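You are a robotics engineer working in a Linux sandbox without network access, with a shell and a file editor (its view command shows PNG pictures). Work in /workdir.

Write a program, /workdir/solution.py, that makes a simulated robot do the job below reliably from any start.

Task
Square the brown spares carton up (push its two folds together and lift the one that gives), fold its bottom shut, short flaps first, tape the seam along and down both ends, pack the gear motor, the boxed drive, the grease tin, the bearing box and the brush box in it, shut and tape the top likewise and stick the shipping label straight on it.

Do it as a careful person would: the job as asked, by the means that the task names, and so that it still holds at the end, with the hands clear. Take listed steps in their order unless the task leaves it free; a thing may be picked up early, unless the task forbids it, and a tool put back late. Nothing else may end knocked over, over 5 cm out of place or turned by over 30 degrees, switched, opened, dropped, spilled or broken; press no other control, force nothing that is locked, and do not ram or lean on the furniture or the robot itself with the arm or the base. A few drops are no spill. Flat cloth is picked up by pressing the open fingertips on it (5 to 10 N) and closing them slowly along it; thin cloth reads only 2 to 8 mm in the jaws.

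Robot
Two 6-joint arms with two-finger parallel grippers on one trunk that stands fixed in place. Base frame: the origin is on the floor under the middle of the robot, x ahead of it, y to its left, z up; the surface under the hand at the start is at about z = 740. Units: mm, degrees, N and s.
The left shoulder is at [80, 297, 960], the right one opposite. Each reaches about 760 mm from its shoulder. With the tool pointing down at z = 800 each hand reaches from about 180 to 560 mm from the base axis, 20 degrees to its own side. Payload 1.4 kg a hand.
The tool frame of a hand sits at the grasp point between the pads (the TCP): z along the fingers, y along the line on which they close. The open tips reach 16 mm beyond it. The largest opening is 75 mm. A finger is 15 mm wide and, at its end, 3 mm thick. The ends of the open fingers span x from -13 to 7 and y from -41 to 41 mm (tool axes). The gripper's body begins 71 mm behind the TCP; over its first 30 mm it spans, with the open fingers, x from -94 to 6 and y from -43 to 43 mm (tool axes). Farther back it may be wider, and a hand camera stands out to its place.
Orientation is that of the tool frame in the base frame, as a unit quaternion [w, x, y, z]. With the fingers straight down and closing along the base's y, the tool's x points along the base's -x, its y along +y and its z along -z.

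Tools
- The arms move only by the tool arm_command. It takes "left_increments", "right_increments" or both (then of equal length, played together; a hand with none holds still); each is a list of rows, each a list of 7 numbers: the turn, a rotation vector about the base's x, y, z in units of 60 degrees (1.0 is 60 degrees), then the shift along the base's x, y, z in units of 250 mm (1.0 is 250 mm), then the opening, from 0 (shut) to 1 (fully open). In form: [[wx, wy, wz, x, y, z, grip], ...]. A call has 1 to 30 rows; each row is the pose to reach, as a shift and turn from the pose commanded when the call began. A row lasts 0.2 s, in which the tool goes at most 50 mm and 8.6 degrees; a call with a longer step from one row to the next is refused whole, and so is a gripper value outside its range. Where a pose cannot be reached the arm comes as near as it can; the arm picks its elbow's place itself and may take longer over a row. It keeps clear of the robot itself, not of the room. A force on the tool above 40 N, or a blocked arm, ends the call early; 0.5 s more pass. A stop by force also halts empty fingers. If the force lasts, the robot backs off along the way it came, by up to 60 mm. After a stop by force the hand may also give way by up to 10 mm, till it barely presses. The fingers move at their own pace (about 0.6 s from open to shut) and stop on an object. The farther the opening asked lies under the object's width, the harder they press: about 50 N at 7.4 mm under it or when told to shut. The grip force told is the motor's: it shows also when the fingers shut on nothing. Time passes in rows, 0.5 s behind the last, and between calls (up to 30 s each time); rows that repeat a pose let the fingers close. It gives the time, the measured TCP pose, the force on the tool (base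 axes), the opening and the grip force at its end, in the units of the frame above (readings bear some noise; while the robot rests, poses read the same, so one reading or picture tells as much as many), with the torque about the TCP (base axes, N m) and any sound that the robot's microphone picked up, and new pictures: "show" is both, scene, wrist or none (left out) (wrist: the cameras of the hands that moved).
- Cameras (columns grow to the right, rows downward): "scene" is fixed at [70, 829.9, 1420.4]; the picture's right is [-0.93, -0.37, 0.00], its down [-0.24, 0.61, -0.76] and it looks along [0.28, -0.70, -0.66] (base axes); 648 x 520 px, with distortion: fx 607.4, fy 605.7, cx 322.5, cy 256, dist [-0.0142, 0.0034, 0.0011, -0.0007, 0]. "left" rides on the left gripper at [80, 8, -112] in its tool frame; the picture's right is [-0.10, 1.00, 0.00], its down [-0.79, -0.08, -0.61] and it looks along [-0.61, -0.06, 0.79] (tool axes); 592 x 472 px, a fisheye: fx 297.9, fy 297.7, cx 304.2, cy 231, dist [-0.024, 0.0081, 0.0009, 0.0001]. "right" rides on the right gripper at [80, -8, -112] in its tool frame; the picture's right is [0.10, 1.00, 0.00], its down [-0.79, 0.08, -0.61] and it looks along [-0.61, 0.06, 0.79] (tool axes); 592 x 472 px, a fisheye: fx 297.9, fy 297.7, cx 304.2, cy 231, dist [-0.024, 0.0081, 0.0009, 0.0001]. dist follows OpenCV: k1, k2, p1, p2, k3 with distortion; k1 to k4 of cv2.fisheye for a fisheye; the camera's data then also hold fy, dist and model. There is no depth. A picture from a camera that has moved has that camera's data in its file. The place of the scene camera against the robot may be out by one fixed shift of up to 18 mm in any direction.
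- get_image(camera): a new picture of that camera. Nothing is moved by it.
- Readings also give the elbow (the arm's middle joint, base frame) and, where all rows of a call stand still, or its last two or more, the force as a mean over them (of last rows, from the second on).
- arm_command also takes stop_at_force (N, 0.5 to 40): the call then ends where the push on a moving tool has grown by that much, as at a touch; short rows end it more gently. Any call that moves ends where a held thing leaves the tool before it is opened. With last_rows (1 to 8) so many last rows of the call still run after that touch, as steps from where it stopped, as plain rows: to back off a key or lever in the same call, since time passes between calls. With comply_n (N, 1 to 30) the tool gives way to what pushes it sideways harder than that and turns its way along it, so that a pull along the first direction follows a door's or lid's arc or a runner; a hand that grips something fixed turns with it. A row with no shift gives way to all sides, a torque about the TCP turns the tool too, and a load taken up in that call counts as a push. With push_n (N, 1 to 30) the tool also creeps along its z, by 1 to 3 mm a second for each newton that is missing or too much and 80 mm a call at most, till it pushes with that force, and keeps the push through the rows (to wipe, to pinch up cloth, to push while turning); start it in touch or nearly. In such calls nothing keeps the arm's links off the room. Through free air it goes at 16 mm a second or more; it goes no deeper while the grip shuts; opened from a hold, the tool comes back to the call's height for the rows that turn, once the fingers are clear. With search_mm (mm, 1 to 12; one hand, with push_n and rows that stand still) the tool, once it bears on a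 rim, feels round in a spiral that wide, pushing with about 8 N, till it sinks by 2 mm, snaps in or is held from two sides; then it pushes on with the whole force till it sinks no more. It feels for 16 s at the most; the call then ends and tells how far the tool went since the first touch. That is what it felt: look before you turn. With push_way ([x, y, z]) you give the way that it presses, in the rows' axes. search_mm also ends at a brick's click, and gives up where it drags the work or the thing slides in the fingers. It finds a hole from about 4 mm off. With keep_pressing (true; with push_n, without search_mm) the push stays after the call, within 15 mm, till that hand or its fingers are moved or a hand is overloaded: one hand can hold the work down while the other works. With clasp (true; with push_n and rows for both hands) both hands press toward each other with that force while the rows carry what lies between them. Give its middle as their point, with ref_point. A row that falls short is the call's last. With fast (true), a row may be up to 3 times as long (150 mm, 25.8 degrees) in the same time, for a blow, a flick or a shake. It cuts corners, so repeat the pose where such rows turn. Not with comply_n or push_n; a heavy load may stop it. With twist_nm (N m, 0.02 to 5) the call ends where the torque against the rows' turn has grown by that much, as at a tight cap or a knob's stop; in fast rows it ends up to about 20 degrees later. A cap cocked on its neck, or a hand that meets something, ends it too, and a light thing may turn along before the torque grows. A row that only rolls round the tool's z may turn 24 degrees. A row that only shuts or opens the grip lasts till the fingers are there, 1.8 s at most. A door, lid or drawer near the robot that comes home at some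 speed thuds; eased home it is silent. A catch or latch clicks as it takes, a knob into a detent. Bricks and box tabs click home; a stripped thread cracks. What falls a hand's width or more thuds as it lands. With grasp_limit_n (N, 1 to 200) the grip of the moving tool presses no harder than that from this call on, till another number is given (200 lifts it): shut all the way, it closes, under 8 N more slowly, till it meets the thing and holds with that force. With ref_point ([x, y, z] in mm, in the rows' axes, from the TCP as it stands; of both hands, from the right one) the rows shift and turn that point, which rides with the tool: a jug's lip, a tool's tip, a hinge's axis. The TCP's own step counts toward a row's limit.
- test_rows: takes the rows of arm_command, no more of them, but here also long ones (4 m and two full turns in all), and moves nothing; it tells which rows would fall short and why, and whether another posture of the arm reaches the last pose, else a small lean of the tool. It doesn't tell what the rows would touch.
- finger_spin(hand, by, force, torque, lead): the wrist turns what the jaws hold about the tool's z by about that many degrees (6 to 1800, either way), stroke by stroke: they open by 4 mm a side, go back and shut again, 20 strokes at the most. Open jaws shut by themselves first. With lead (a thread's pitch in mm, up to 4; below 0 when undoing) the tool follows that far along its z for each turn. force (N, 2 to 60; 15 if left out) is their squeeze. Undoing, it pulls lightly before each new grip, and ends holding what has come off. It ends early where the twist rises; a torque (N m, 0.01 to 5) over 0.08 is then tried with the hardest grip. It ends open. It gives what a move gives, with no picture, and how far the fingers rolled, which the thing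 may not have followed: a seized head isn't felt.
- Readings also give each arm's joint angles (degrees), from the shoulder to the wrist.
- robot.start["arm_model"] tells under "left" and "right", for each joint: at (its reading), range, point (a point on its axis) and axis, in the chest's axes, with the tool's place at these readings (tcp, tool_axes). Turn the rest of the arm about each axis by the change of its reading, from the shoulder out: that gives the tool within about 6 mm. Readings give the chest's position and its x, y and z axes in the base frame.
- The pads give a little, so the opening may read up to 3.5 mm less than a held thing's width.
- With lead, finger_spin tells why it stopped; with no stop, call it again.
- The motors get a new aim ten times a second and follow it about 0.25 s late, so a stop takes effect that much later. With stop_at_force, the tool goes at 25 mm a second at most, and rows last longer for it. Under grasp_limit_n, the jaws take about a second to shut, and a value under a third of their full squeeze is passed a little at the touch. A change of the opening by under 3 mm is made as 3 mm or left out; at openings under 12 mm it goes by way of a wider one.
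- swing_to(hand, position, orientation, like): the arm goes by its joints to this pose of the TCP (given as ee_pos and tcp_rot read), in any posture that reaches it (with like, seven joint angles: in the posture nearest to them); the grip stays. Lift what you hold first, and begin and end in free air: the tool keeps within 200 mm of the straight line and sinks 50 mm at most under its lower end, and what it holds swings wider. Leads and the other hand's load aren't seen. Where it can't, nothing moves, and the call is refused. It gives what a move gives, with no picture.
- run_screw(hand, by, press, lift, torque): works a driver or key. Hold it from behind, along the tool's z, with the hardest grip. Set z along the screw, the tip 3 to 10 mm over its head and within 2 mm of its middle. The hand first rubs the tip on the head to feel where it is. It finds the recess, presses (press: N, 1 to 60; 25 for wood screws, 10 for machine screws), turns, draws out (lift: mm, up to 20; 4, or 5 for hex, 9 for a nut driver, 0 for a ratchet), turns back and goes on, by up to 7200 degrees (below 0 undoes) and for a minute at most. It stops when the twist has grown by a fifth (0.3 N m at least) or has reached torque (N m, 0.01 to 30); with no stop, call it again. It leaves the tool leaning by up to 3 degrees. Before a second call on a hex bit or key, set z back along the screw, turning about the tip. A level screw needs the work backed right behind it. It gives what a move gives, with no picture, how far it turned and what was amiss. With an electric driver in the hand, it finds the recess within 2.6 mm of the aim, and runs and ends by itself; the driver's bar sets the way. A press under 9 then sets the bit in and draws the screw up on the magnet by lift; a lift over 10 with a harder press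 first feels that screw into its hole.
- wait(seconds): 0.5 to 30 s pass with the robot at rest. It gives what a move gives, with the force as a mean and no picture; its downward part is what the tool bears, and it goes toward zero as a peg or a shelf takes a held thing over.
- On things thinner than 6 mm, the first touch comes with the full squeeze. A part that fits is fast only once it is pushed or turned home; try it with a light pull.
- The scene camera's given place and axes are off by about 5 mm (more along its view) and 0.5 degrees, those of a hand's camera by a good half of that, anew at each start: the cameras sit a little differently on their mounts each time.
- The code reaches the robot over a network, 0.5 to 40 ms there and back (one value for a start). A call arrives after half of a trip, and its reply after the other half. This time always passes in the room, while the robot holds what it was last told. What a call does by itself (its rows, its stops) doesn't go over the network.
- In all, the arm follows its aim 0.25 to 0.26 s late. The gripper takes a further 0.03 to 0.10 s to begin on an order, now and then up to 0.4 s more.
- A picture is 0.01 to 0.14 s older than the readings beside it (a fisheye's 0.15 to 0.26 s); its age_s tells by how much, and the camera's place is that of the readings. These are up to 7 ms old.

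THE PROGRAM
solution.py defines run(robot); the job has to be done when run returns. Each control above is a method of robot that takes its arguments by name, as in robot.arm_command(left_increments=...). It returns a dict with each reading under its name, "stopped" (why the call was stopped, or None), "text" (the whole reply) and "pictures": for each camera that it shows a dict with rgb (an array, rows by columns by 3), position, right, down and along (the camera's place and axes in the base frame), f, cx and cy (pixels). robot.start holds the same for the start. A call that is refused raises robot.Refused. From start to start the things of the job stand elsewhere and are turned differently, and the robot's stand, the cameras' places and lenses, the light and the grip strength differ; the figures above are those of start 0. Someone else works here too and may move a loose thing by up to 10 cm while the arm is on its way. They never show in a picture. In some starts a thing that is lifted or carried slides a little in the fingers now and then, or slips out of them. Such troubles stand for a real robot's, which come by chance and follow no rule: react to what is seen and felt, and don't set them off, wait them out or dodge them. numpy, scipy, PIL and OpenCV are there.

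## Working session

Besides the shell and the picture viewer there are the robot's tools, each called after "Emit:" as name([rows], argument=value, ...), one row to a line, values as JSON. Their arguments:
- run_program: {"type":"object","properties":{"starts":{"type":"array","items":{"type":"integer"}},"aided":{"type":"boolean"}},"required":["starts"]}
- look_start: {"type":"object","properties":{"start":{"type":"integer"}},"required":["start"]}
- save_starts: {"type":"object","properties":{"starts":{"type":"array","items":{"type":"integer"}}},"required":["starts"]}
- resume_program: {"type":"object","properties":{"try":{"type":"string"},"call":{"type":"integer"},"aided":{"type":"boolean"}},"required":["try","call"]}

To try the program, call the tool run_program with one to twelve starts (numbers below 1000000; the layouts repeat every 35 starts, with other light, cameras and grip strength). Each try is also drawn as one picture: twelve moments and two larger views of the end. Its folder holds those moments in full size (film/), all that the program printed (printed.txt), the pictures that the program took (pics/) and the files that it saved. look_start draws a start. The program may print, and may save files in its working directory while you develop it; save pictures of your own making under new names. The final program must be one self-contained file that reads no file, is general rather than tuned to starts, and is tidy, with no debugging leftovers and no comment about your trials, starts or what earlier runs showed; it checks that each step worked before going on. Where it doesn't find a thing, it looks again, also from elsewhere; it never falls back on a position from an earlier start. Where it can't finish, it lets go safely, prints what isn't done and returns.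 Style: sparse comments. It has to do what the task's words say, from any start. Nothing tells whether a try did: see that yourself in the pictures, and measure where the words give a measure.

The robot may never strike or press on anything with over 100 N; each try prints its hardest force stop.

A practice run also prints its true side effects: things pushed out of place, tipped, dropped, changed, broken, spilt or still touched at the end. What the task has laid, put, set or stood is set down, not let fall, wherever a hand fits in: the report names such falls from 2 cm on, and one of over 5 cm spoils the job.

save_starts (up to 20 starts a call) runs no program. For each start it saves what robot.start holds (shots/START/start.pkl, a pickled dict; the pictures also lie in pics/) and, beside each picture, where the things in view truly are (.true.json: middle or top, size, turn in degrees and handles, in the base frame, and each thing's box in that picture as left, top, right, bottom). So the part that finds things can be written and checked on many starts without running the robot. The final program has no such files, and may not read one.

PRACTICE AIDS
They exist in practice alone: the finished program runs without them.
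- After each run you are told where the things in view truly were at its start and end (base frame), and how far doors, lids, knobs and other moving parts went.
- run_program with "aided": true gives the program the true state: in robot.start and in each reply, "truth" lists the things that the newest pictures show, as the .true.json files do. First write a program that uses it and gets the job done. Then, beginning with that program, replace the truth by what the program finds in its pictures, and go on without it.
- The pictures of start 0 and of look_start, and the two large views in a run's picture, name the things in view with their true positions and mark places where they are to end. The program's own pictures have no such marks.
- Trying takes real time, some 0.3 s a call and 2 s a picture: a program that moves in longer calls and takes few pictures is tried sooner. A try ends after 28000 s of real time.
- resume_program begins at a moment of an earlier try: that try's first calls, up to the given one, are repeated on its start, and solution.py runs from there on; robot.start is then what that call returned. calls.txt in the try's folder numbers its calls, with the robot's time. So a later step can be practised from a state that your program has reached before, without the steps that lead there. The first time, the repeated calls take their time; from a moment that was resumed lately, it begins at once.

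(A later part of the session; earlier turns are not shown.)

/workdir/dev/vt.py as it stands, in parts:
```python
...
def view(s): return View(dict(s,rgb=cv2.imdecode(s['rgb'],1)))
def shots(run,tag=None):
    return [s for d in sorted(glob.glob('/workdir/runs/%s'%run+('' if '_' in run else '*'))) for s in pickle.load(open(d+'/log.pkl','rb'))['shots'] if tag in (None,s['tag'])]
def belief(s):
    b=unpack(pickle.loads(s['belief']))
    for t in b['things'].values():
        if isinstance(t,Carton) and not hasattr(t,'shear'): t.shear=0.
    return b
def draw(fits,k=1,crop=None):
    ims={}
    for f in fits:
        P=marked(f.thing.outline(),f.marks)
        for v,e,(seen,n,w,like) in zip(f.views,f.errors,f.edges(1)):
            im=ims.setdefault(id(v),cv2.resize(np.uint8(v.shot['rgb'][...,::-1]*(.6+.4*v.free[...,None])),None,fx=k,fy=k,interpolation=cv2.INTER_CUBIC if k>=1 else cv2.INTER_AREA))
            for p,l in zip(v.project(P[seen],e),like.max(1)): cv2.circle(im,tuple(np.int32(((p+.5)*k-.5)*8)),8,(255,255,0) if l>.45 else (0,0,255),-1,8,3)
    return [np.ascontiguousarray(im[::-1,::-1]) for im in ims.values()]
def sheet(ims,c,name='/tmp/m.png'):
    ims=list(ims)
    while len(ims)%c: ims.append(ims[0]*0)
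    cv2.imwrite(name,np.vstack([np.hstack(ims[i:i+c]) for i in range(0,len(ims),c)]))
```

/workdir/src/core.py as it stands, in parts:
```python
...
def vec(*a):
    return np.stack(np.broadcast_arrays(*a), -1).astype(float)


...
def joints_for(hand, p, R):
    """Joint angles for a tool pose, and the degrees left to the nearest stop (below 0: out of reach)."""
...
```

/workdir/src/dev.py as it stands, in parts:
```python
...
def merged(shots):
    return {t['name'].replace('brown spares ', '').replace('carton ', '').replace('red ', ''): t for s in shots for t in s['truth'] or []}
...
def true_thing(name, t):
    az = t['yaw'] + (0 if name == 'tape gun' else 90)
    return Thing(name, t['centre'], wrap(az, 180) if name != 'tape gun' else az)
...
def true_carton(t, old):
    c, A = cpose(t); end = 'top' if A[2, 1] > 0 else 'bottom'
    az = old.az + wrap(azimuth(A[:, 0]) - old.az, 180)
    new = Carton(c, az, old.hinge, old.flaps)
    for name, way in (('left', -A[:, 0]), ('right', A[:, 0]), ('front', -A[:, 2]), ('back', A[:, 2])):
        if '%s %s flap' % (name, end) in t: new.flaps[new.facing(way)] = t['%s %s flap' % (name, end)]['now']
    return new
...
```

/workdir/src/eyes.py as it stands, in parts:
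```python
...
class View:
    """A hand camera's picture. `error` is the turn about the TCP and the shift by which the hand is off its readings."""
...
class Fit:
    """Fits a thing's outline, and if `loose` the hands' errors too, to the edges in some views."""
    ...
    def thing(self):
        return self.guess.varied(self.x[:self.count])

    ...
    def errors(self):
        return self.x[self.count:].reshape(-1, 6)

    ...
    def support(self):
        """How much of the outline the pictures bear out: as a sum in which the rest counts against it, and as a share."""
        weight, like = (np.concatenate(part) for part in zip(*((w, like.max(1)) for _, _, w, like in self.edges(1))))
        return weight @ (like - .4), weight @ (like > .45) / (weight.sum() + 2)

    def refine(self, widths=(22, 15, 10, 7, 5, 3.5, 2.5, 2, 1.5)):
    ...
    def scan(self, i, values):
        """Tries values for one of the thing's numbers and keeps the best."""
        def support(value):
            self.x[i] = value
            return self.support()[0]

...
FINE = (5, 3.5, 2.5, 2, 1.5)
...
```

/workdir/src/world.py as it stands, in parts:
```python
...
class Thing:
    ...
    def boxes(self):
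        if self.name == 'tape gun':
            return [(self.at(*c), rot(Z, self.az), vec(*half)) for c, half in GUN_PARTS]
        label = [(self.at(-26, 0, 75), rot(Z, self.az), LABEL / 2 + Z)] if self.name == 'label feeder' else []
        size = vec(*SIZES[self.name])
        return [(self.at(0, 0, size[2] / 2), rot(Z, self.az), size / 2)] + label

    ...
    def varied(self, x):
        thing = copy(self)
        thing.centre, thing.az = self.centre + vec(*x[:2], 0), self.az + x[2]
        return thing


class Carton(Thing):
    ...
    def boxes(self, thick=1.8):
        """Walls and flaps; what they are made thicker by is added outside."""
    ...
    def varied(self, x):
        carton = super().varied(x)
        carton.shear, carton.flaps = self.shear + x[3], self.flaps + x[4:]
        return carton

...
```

```bash
cd /workdir; cat >> src/eyes.py <<'E'


def fit_carton(views, guess, others=()):
    """The best of several fits of the carton, begun round the guess."""
    spread = (25, 25, 10) + {'flat carton': (), 'carton': (2, 12, 12, 12, 12), 'tube': (8,), 'lying carton': (1,)}[guess.name]
    fits = []
    for first in ((15, 10), (30, 22, 15, 10), (45, 36, 28, 22, 15, 10)):
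        fit = Fit(views, guess, spread, others=others).refine(first + (7, 5))
        if guess.name == 'carton':
            for k in (0, 1, 2, 3):
                fit.scan(4 + k, np.arange(-70, 121, 5) - guess.flaps[k])
        fits.append(fit.refine((7,) + FINE))
    return max(fits, key=lambda fit: fit.support()[0])
E
cat > /tmp/c.py <<'E'
exec(open('/workdir/dev/vt.py').read())
ims=[]; show=[int(a) for a in sys.argv[2:]]; i=0
for run in sys.argv[1].split(','):
  S=shots(run,'carton')
  for a,b in zip(S[::2],S[1::2]):
    B=belief(a); g=B['things']['carton']; t=merged([a,b]); i+=1
    if show and i not in show: continue
    try: T=true_carton(t,g)
    except Exception: continue
    t0=time.time(); f=fit_carton([view(a),view(b)],g,[x for k,v in B['things'].items() if k!='carton' for x in v.boxes()]); c=f.thing
    print(i,run,int(g.hinge),'guess',(g.centre-T.centre)[:2],'%.0f'%(g.az-T.az),'fit',(c.centre-T.centre)[:2],'%.1f sh %.1f'%(c.az-T.az,c.shear),np.round(T.flaps),np.round(c.flaps-T.flaps),'%.2f'%f.support()[1],'%.1f'%(time.time()-t0))
    ims+=draw([f],.8)
if show: sheet(ims,4)
E
ls runs | tr '\n' ' ' | cut -c1-3000 | tail -c 900; echo; python3 /tmp/c.py 057,061,071,072,075,078,080,095
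```

```text
art5 028_start5 029_start5 030_start5 031_start5 032_start5 033_start5 034_start5 035_start5 036_start5 037_start5 038_start5 039_start5 040_start5 041_start5 042_start5 043_start5 044_start5 045_start5 046_start5 047_start5 048_start5 049_start5 050_start5 051_start5 052_start5 053_start0 053_start2 054_start5 055_start5 056_start5 057_start5 058_start5 059_start5 060_start5 061_start5 062_start5 063_start5 064_start5 065_start5 066_start5 067_start5 068_start5 069_start5 070_start5 071_start5 072_start5 073_start5 074_start5 075_start5 076_start5 077_start5 078_start5 079_start5 080_start5 081_start5 082_start5 083_start5 084_start5 085_start5 086_start5 087_start5 088_start5 089_start5 090_start5 091_start5 092_start5 093_start5 094_start5 095_start5 096_start0 096_start1 096_start10 096_start11 096_start12 096_start2 096_start3 096_start4 096_start6 096_start7 096_start8 096_start9 
Traceback (most recent call last):
  File "/tmp/c.py", line 4, in <module>
    S=shots(run,'carton')
  File "<string>", line 7, in shots
FileNotFoundError: [Errno 2] No such file or directory: '/workdir/runs/057_start5/log.pkl'
```

```bash
cd /workdir; sed -i "s#('' if '_' in run else '\*'))) for s in#('' if '_' in run else '*')+'/log.pkl')) for s in#; s#open(d+'/log.pkl','rb')#open(d,'rb')#" dev/vt.py; python3 /tmp/c.py 058,059,060,061,070,071,072,075,078,080,095
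```

```text
1 059 921 guess [ 1. -3.] 2 fit [0.2 5.1] 2.2 sh -3.1 [ 1.  1. -0.  1.] [ 0.  1.  1. -2.] 0.86 2.3
2 059 921 guess [3.1 1.5] -0 fit [1.4 1. ] 0.1 sh -1.9 [105.  -1. 105.  -1.] [-1.  1.  0. -2.] 0.85 2.3
3 060 921 guess [2.9 0.5] -2 fit [ 0.4 -0.8] -0.1 sh -1.0 [90. -2. 91. -2.] [-0.  1.  1. -1.] 0.84 2.3
4 060 921 guess [-1.2  1.4] 2 fit [7.2 6.3] 1.6 sh -2.3 [86. -2. 87. -0.] [ 2. -1. -4. -1.] 0.88 2.2
5 060 921 guess [-1.3  0.6] 0 fit [ 6.5 -0.7] 0.8 sh -1.0 [88. 53. 88. 53.] [10.  1. -4. -0.] 0.88 2.1
6 061 921 guess [ 0.3 -0.9] 2 fit [-6.6  8.8] 3.5 sh -3.1 [ 1.  1. -0.  1.] [ 1.  1. -0. -1.] 0.85 2.3
7 061 921 guess [ 3.3 -0.1] -3 fit [-0.6 -0.3] 0.5 sh -0.4 [87. -2. 86. -2.] [-41.   1.  -1.  -2.] 0.84 2.2
8 061 921 guess [-1.8  2.9] 2 fit [8.2 4.2] 1.6 sh -2.3 [85. -2. 87. -0.] [ 1.  1. -5. -3.] 0.90 2.1
9 061 921 guess [ 0.2 -1.2] -1 fit [ 3.5 -1. ] 0.3 sh 1.0 [88. 53. 88. 53.] [15.  1. -2.  0.] 0.92 2.0
10 061 921 guess [ 2.7 -2.5] -0 fit [1.6 1.7] 0.9 sh 0.6 [90. 90. 90. 90.] [-8.  1. -5. 18.] 0.83 2.0
11 071 841 guess [ 3.  -0.7] 1 fit [8.3 4.9] -1.8 sh -0.3 [-1. -0.  1.  1.] [-0. -2. -0.  0.] 0.96 2.1
12 071 841 guess [ 2.9 -0.2] 1 fit [-0.3  5.9] 1.1 sh -0.4 [-1.  0.  1.  1.] [ 2.  0. -0. -0.] 0.95 2.2
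13 072 841 guess [-0.4  1.1] 0 fit [3.4 2.5] -0.3 sh -0.5 [-40.   0. -41.   1.] [ 1. -0. -0. -0.] 0.96 2.2
14 072 841 guess [-0.4  0. ] -0 fit [1.7 1. ] 1.2 sh -0.4 [-40.   0. -41.   1.] [ 1. -1. -0. -2.] 0.94 2.1
15 075 841 guess [-0.2  0.1] -0 fit [0.3 4.4] 1.5 sh -0.6 [-40.   0. -41.   1.] [-1. -0. -1. -1.] 0.97 2.2
16 075 841 guess [-1.  1.] -1 fit [3.2 4.1] -0.7 sh -0.5 [-40.   0. -41.  -0.] [ 0. -0. -1. -1.] 0.97 2.3
17 075 841 guess [ 0.2 -0.1] 0 fit [-1.8 10.4] 2.0 sh -0.4 [-40.   0. -41.  -0.] [ 1. -0. -1. -2.] 0.95 2.3
18 075 841 guess [-0.2  0.1] 0 fit [-0.5  7.9] 1.7 sh -0.6 [-40.   0. -41.  -0.] [-2. -0. -0. -2.] 0.97 2.1
19 075 841 guess [ 0.2 -0.1] -0 fit [2.1 3. ] -0.1 sh -0.4 [78.  0. 78. -0.] [21. -0. 41. -1.] 0.95 2.1
20 075 841 guess [-0.9  9.7] 3 fit [ 5.8 10.6] 1.4 sh -0.6 [78. -0. 78.  1.] [23.  2. -1. -3.] 0.94 2.0
21 078 841 guess [ 2.6 -6.3] -1 fit [-3.6  8.5] 2.7 sh -0.3 [78.  0. 78. -0.] [ 0.  0. -0. -2.] 0.98 2.1
22 080 841 guess [-1.5  6.2] 1 fit [2.5 6.5] 2.3 sh -0.7 [86. 27. 83. -1.] [ 7.  0. -3. -1.] 0.95 1.9
23 080 841 guess [1.9 2.9] 0 fit [7.4 3.2] -0.1 sh -0.6 [88. 48. 88. 47.] [14.  1.  2. -2.] 0.94 1.9
24 080 841 guess [0.5 0.1] -0 fit [1.3 7. ] -0.3 sh 0.0 [90. 90. 90. 90.] [ 9. 29. 29. 17.] 0.87 1.8
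```

```bash
cd /workdir; cat > /tmp/d.py <<'E'
exec(open('/workdir/dev/vt.py').read())
View.DOUBT=vec(5,5,5,12,12,12)
D=[]
for run in '059,060,061,070,071,072,075,078,080,094,095'.split(','):
  S=[s for s in shots(run) if s['tag'] in('carton','top')]
  for i,a in enumerate(S):
    B=belief(a); g=B['things']['carton']; t=merged([s for s in S if abs(s['time']-a['time'])<1.5])
    try: T=true_carton(t,g)
    except Exception: continue
    w=[v['now'] for k,v in t.items() if k.endswith('t wall')][:1]
    f=max((Fit([view(a)],T,(.3,.3,.2,2,.5,.5,.5,.5),others=[x for k,v in B['things'].items() if k!='carton' for x in v.boxes()]).refine(w+(15,10,7)+FINE) for w in ((),(30,22))),key=lambda f:f.support()[0])
    h=a['hand']; p,R,_=a['poses'][h]; q=joints_for(h,p,R)[0]
    D.append((h,q,f.errors[0],f.support()[1],p,R)); 
    print(run,h[0],np.round(q),f.errors[0],'%.2f'%f.support()[1],w,'%.1f'%f.thing.shear)
pickle.dump(D,open('/tmp/D.pkl','wb'))
E
python3 /tmp/d.py | sort -k2,2 -s | cut -c1-120
```

```text
059 l [ 55.  11.  67.  82. 103. -21.] [ 0.1 -0.1 -2.1  0.1  4.2 -2.2] 0.84 [86.2] -3.2
059 l [25. 13. 67. 82. 69. 24.] [-0.6 -0.6 -1.6 -2.5  5.5 -5.9] 0.81 [87.5] -2.2
060 l [14. 13. 72. 82. 56. 28.] [-0.6 -1.2 -1.6 -1.6  7.4 -8.6] 0.86 [87.6] -2.2
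060 l [10.  7. 84. 74. 51. 43.] [ 0.2 -2.5 -2.1 -5.9 -1.3 -1.7] 0.84 [87.6] -2.0
060 l [15. 14. 71. 82. 56. 27.] [-0.8 -1.4 -1.2 -5.4  5.3 -3.4] 0.88 [89.0] -0.8
061 l [ 51.   7.  69.  81.  97. -31.] [-0.5  0.5 -2.  10.  -1.9 -1.3] 0.80 [86.2] -2.7
061 l [14. 14. 72. 82. 55. 30.] [ -0.7  -1.   -2.2  -0.6   9.1 -11.3] 0.88 [88.0] -1.6
061 l [14. 13. 73. 81. 55. 32.] [-0.6 -1.  -1.5 -4.2  4.4 -4. ] 0.89 [87.6] -1.7
061 l [16. 14. 71. 82. 57. 28.] [-0.8 -1.1 -0.7 -3.4  5.8 -9.1] 0.93 [91.1] 1.3
061 l [ 51.   9.  68.  82.  97. -30.] [-0.7 -0.4 -0.6 -0.5  3.9 -4.5] 0.86 [90.6] 0.8
071 l [  9.   6. 105.  56.  50.  44.] [ 0.5 -0.  -2.1 -5.8  1.2 -5.2] 0.93 [90.6] -1.3
071 l [ 42.   8.  84.  68.  88. -16.] [ 0.  -1.6  0.3  2.2  3.7 -3.2] 0.92 [90.6] -0.4
072 l [  7.   4. 109.  53.  48.  49.] [ 0.2 -1.9 -1.5 -3.8  0.5 -4.7] 0.94 [90.6] -0.8
072 l [ 74. -24. 139.  30. 124. -86.] [ 2.7 -0.2 -0.1  1.5 10.  -0.9] 0.94 [90.6] -1.2
075 l [ 44.   7.  86.  68.  89. -19.] [ 0.4 -1.1 -1.5  2.   0.1 -3.1] 0.95 [90.6] -1.2
075 l [13. 13. 87. 71. 55. 22.] [ 0.7 -1.1 -0.7 -4.4  0.2 -2. ] 0.95 [90.6] -0.9
075 l [ 49.   4.  91.  64.  95. -27.] [ 1.1 -1.  -1.6  4.9 -1.4 -5.1] 0.94 [90.6] -1.0
075 l [ 43.   9.  84.  68.  88. -17.] [ 0.5 -0.6 -2.5  3.  -1.7 -6.1] 0.95 [90.6] -1.0
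075 l [19. 12. 88. 67. 61. 21.] [-0.4 -0.8 -1.  -2.4  4.7 -6.2] 0.99 [90.6] -0.8
075 l [30. 13. 80. 72. 75.  1.] [-0.7 -2.  -0.8  0.4 -1.2 -4.3] 0.91 [90.6] -0.2
078 l [ 48.   5.  89.  65.  93. -25.] [-2.5  0.4 -1.7  6.7 -2.2 -3.7] 0.98 [90.6] -0.9
080 l [ 58.  -3. 102.  57. 106. -43.] [ 0.1 -0.6 -0.6  0.2  2.2 -2.5] 0.91 [90.7] -0.3
080 l [26. 15. 80. 70. 67. 12.] [-0.5 -1.2 -0.4 -5.2  5.5 -6.5] 0.94 [90.7] -0.1
080 l [ 44.  12.  81.  69.  87. -16.] [ 1.2 -1.6 -0.4 -6.8 -3.5 -7.4] 0.90 [90.6] 0.1
059 r [24. 11. 70. 80. 68. 26.] [-0.5  1.7 -2.2 -2.9 -8.5 -1.4] 0.88 [86.2] -3.0
059 r [25. 11. 70. 80. 68. 28.] [ 0.   2.9 -1.8 -0.9 -7.3 -6.6] 0.86 [87.5] -1.5
060 r [14. 12. 72. 82. 55. 30.] [ 0.1  2.1 -1.4 -0.3 -5.2 -2.6] 0.86 [87.6] -1.1
060 r [14. 13. 71. 82. 56. 28.] [-0.1  1.6 -2.9 -7.5 -6.6  0.9] 0.93 [87.6] -2.5
060 r [ 6.  2. 95. 68. 47. 54.] [ 0.8  2.8 -0.9 -1.1 -6.4  3. ] 0.87 [89.0] -0.3
061 r [14. 13. 72. 82. 57. 30.] [-0.1  1.7 -2.1 -2.6 -7.4 -1. ] 0.90 [86.2] -2.9
061 r [14. 13. 71. 83. 56. 29.] [ 0.6  2.2 -1.6 -1.4 -6.9 -2.4] 0.86 [88.0] -1.1
061 r [14. 13. 71. 82. 56. 29.] [ 0.2  1.6 -3.  -7.4 -5.8  2. ] 0.93 [87.6] -2.6
061 r [  5.  -1. 101.  64.  45.  61.] [ 0.8  2.4  0.3  0.9 -7.   3. ] 0.90 [91.1] 1.5
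061 r [ 65. -21. 114.  53. 115. -80.] [ -1.2   0.6  -1.3  -4.3 -10.9  -4.4] 0.78 [90.6] -0.7
071 r [34. 11. 81. 71. 79. -5.] [ -0.2   1.9  -1.6  -1.  -11.6  -3.8] 0.98 [90.6] -0.6
071 r [33. 12. 80. 71. 77. -3.] [-0.3  1.7 -1.8 -1.7 -9.4 -3.7] 0.98 [90.6] -0.1
072 r [  7.   4. 109.  52.  47.  50.] [ 0.4  2.1 -1.  -1.6 -4.4  0.8] 0.98 [90.6] -0.2
072 r [ 48.   4.  90.  65.  94. -25.] [-1.2  1.2 -0.9 -0.2 -6.2 -5.7] 0.98 [90.6] -0.3
075 r [24. 13. 83. 70. 68. 11.] [-0.4  1.8 -1.7 -2.  -5.6 -2.9] 0.98 [90.6] -0.3
075 r [ 47.   5.  89.  65.  93. -24.] [-0.8  1.9 -1.3 -1.3 -8.6 -6.2] 0.97 [90.6] -0.2
075 r [33. 12. 80. 71. 77. -3.] [ -0.2   1.2  -2.2  -0.2 -12.9  -3.7] 0.98 [90.6] -0.3
075 r [32. 12. 80. 71. 76. -2.] [ -0.2   1.2  -2.2  -0.6 -11.4  -2.8] 0.99 [90.6] -0.3
075 r [19. 12. 87. 68. 61. 19.] [ 0.3  2.4 -1.7 -1.  -7.4 -3.1] 0.99 [90.6] -0.2
075 r [30. 13. 80. 72. 74.  2.] [-0.7  1.1 -2.2 -5.4 -7.2 -2.9] 0.97 [90.6] -1.2
078 r [33. 12. 81. 71. 77. -2.] [-0.2  2.  -1.6 -1.4 -9.6 -4.1] 0.98 [90.6] -0.0
080 r [ 35.   9.  83.  70.  81. -10.] [-0.4  1.8 -2.1 -2.4 -8.5 -2.7] 0.99 [90.7] -0.6
080 r [ -0.  -6. 129.  38.  42.  75.] [ 1.4  2.  -1.4 -4.9 -5.5  1.7] 0.94 [90.7] -0.7
080 r [ 59.  -9. 112.  52. 108. -49.] [ -0.9   1.1  -2.2  -3.7 -13.   -8.9] 0.76 [90.6] -1.5
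```

```bash
cd /workdir; cat > /tmp/e.py <<'E'
exec(open('/workdir/dev/vt.py').read())
import collections
for r in range(76,96):
    S=shots('%03d'%r); print(r,dict(collections.Counter(s['tag']+':'+s['hand'][0] for s in S)))
E
python3 /tmp/e.py
```

```text
76 {}
77 {}
78 {'carton:l': 1, 'carton:r': 1}
79 {'start a long top flap:l': 1, 'carton:l': 1, 'carton:r': 1}
80 {'carton:l': 3, 'carton:r': 3, 'gun:r': 1, 'aim:l': 3, 'aim:r': 1}
81 {'exp:l': 3}
82 {'exp:r': 2, 'gun:r': 1, 'gun:l': 10}
83 {'gun:r': 1, 'gun:l': 4}
84 {'gun:r': 1, 'gun:l': 2}
85 {'gun:r': 1, 'gun:l': 3}
86 {'gun:r': 2, 'gun:l': 9}
87 {'gun:r': 1, 'gun:l': 3}
88 {'gun:r': 1, 'gun:l': 6}
89 {'gun:r': 1, 'gun:l': 6}
90 {'gun:r': 1, 'gun:l': 4, 'side:l': 4, 'x:l': 2, 'side:r': 1}
91 {'gun:r': 1, 'gun:l': 4, 'side:l': 4, 'x:l': 1, 'side:r': 1}
92 {'look round:l': 2, 'look round:r': 2, 'folds:l': 1, 'folds:r': 1, 'tube:l': 1, 'tube:r': 1, 'carton:l': 4, 'carton:r': 4, 'gun:r': 2, 'aim:l': 2}
93 {}
94 {'exp:l': 5, 'exp:r': 7}
95 {'exp:r': 10, 'exp:l': 2}
```

```bash
cd /workdir; cat > /tmp/e.py <<'E'
exec(open('/workdir/dev/vt.py').read())
ims=[]
for s in shots('092','gun'):
    t=merged([s]); T=true_thing('tape gun',t['tape gun']); f=Fit([view(s)],T.varied((3,3,3)),(15,15,10)).refine((15,10,7)+FINE)
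    print(f.thing.centre-T.centre,f.thing.az-T.az,f.errors[0],f.support()); ims+=draw([f],1)
ims+=[view(s).shot['rgb'][::-1,::-1,::-1] for s in shots('092','aim')+shots('092','folds')]
sheet(ims,3)
E
python3 /tmp/e.py
```

```text
[-2.2 -1.2  0. ] 1.9001067175530455 [1.9 1.6 0.2 0.2 0.2 1.8] (np.float64(38.107286681918), np.float64(0.8018117370690354))
[4.  7.7 0. ] 3.5414465012522527 [ 2.5  1.6 -0.2 -0.  -0.2 -0.7] (np.float64(47.03817212692004), np.float64(0.8959963935107479))
```

View /tmp/m.png

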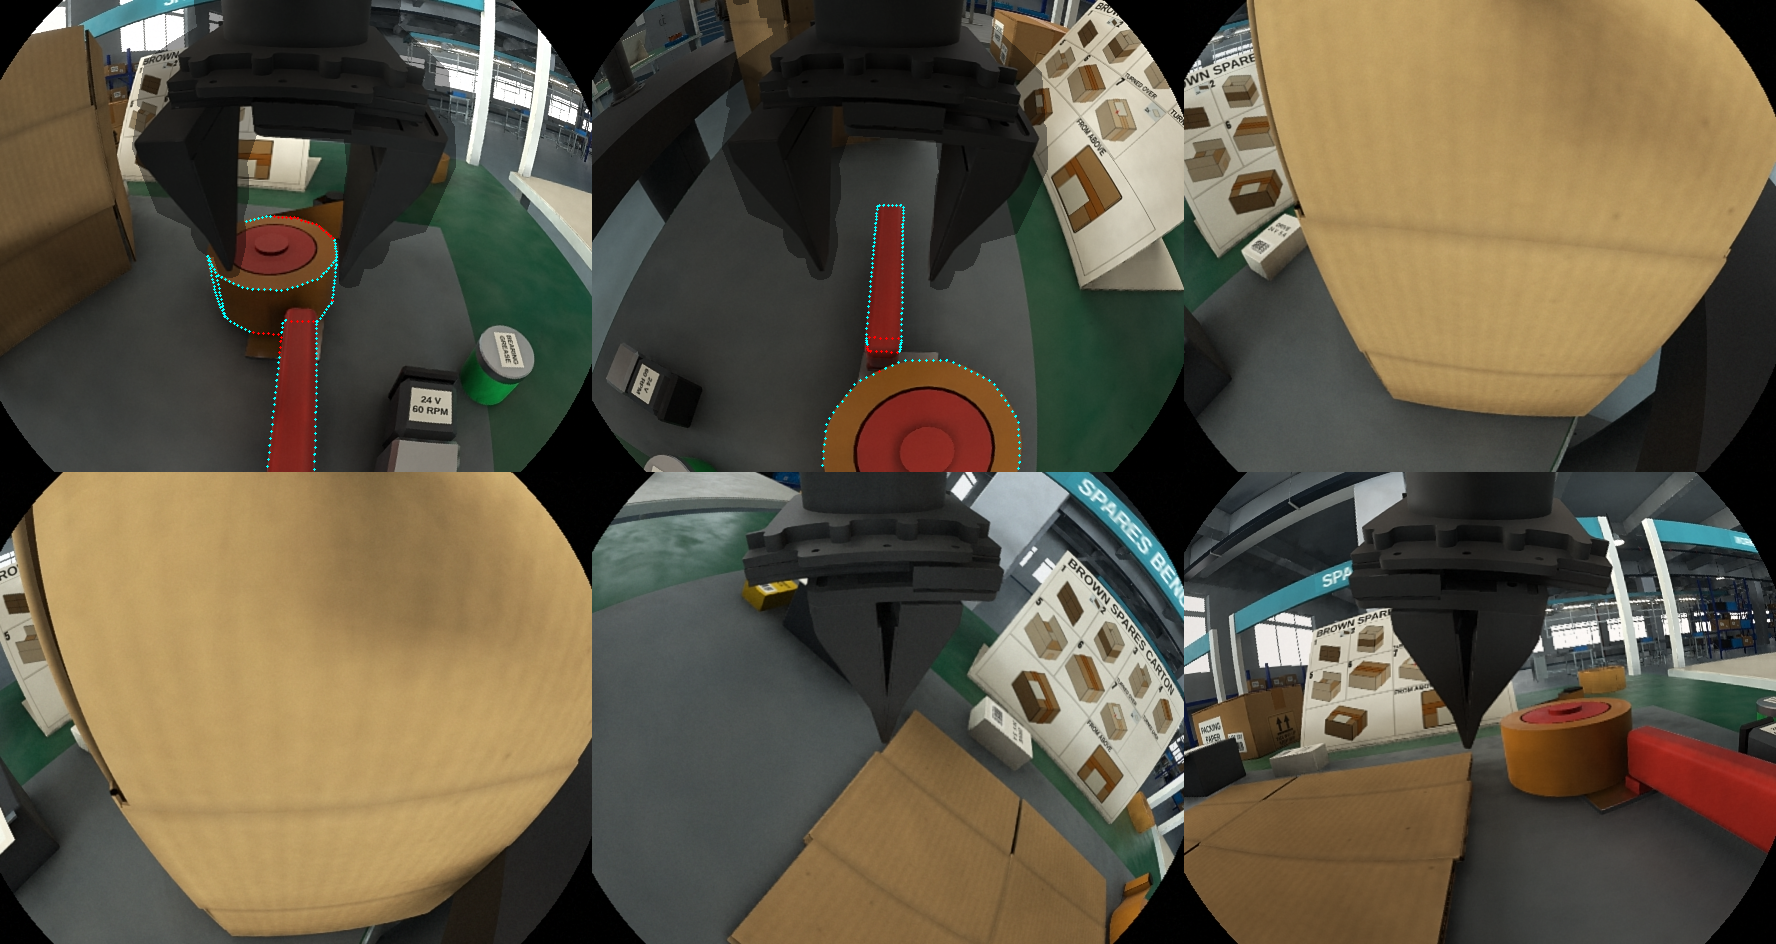

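```bash
cd /workdir; cut -c1-170 runs/092_start5/printed.txt | head -40; cat > /tmp/e.py <<'E'
exec(open('/workdir/dev/vt.py').read())
S=[s for s in shots('091') if s['hand']=='left'][:4]+[s for s in shots('080','aim') if s['hand']=='left'][:2]
sheet([view(s).shot['rgb'][::-1,::-1,::-1] for s in S],3)
E
python3 /tmp/e.py
```

```text
[0] look round t=0
[1] square the carton t=3
  opened 7.7 392.9 15.3
  ~ astride c[396.   7. 823.] az19 tip90 lean89 w[87.0]  l[-6.  7. -5.] r[20. 10. 30.]
  ~ left off c[396.   6. 825.] az1 tip90 lean88 w[87.0]  l[-2. -0. -3.] r[20. 10. 30.]
  ~ over c[395.  59. 784.] az6 tip90 lean66 w[135.0]  l[-2. -0. -3.] r[17. 22. 38.]
  ~ off c[402. -33. 823.] az-4 tip91 lean86 w[77.0]  l[-1. -0. -3.] r[-1. -0. -3.]
  tube c[402. -32. 821.] az7 tip90 lean86 w[76.3]  guess [385.   0.] 0
[2] stand the carton up t=35
  stand {'left': (array([40.2, -0. ]), np.float64(14.994900822637469)), 'right': (array([35.4,  0.1]), np.float64(10.683165570039193))}
  carton c[390.   1. 871.] az83 tip1 lean1 w[71.3]  guess [385.   0.] 90
[3] fold the short bottom flaps t=60
  fork [19.   7.1  7. ] 12.6
  folded 42.4
  ~ over c[374.  -0. 872.] az112 tip7 lean-7 w[27.0]  l[  5. -44.  69.] r[31. 66. 68.]
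  carton c[397. -26. 872.] az132 tip3 lean1 w[55.6]  guess [390.    0.8] 83
[4] turn the carton t=80
  turn 13.5 left 160.0
  carton c[389. -12. 871.] az-31 tip2 lean1 w[64.2]  guess [385.   0.] -20
[5] turn the gun t=98
  park [ 519.4 -364.5  -85.2] 64.6
  gun [ 409. -296.] 10.0 guess [ 409. -296.] 10
[6] fold the long bottom flaps t=117
  fork [15.  21.4  0.1] 12.3
  folded 2.5
  ~ over c[394. -10. 872.] az132 tip0 lean0 w[16.9]  l[-1.  3. -6.] r[3. 0. 2.]
  carton c[379.  -8. 871.] az124 tip2 lean-1 w[48.4]  guess [389.4 -12.1] -31
[7] hold the bottom shut t=135
  held [1.5, 0.1, 10.0]
  ~ held c[349.  25. 872.] az124 tip0 lean-0 w[64.1]  l[ 6. -3.  7.] r[-1.  0. -1.]
[8] tape the bottom t=143
  gun [ 516. -366.] -87.0 guess [ 519.4 -364.5] -85
  aim [39.6 -5.4 -4.9]
  (160, -40, 0) [159.8  -0.8 -40.1]
  (np.float64(131.5), -40, 0, -6) [ 77.8 -16.8 -47. ]
  (np.float64(131.5), -40, 0, -8) [ 95.1 -10.  -43.8]
  ~ wall c[329.  55. 871.] az134 tip2 lean-1 w[65.7] fb=-3 lb=6 l[-5.  7.  7.] r[ 18. -24. -37.]
  (102, 13, 8, 0, 7) [102.1 -53.4 -47.7]
  ~ top c[329.  55. 871.] az134 tip2 lean-1 w[65.8] fb=-2 lb=6 l[-5.  6.  7.] r[ -6.  -3. -34.]
  aim [104.4  -8.8  -5.1]
```

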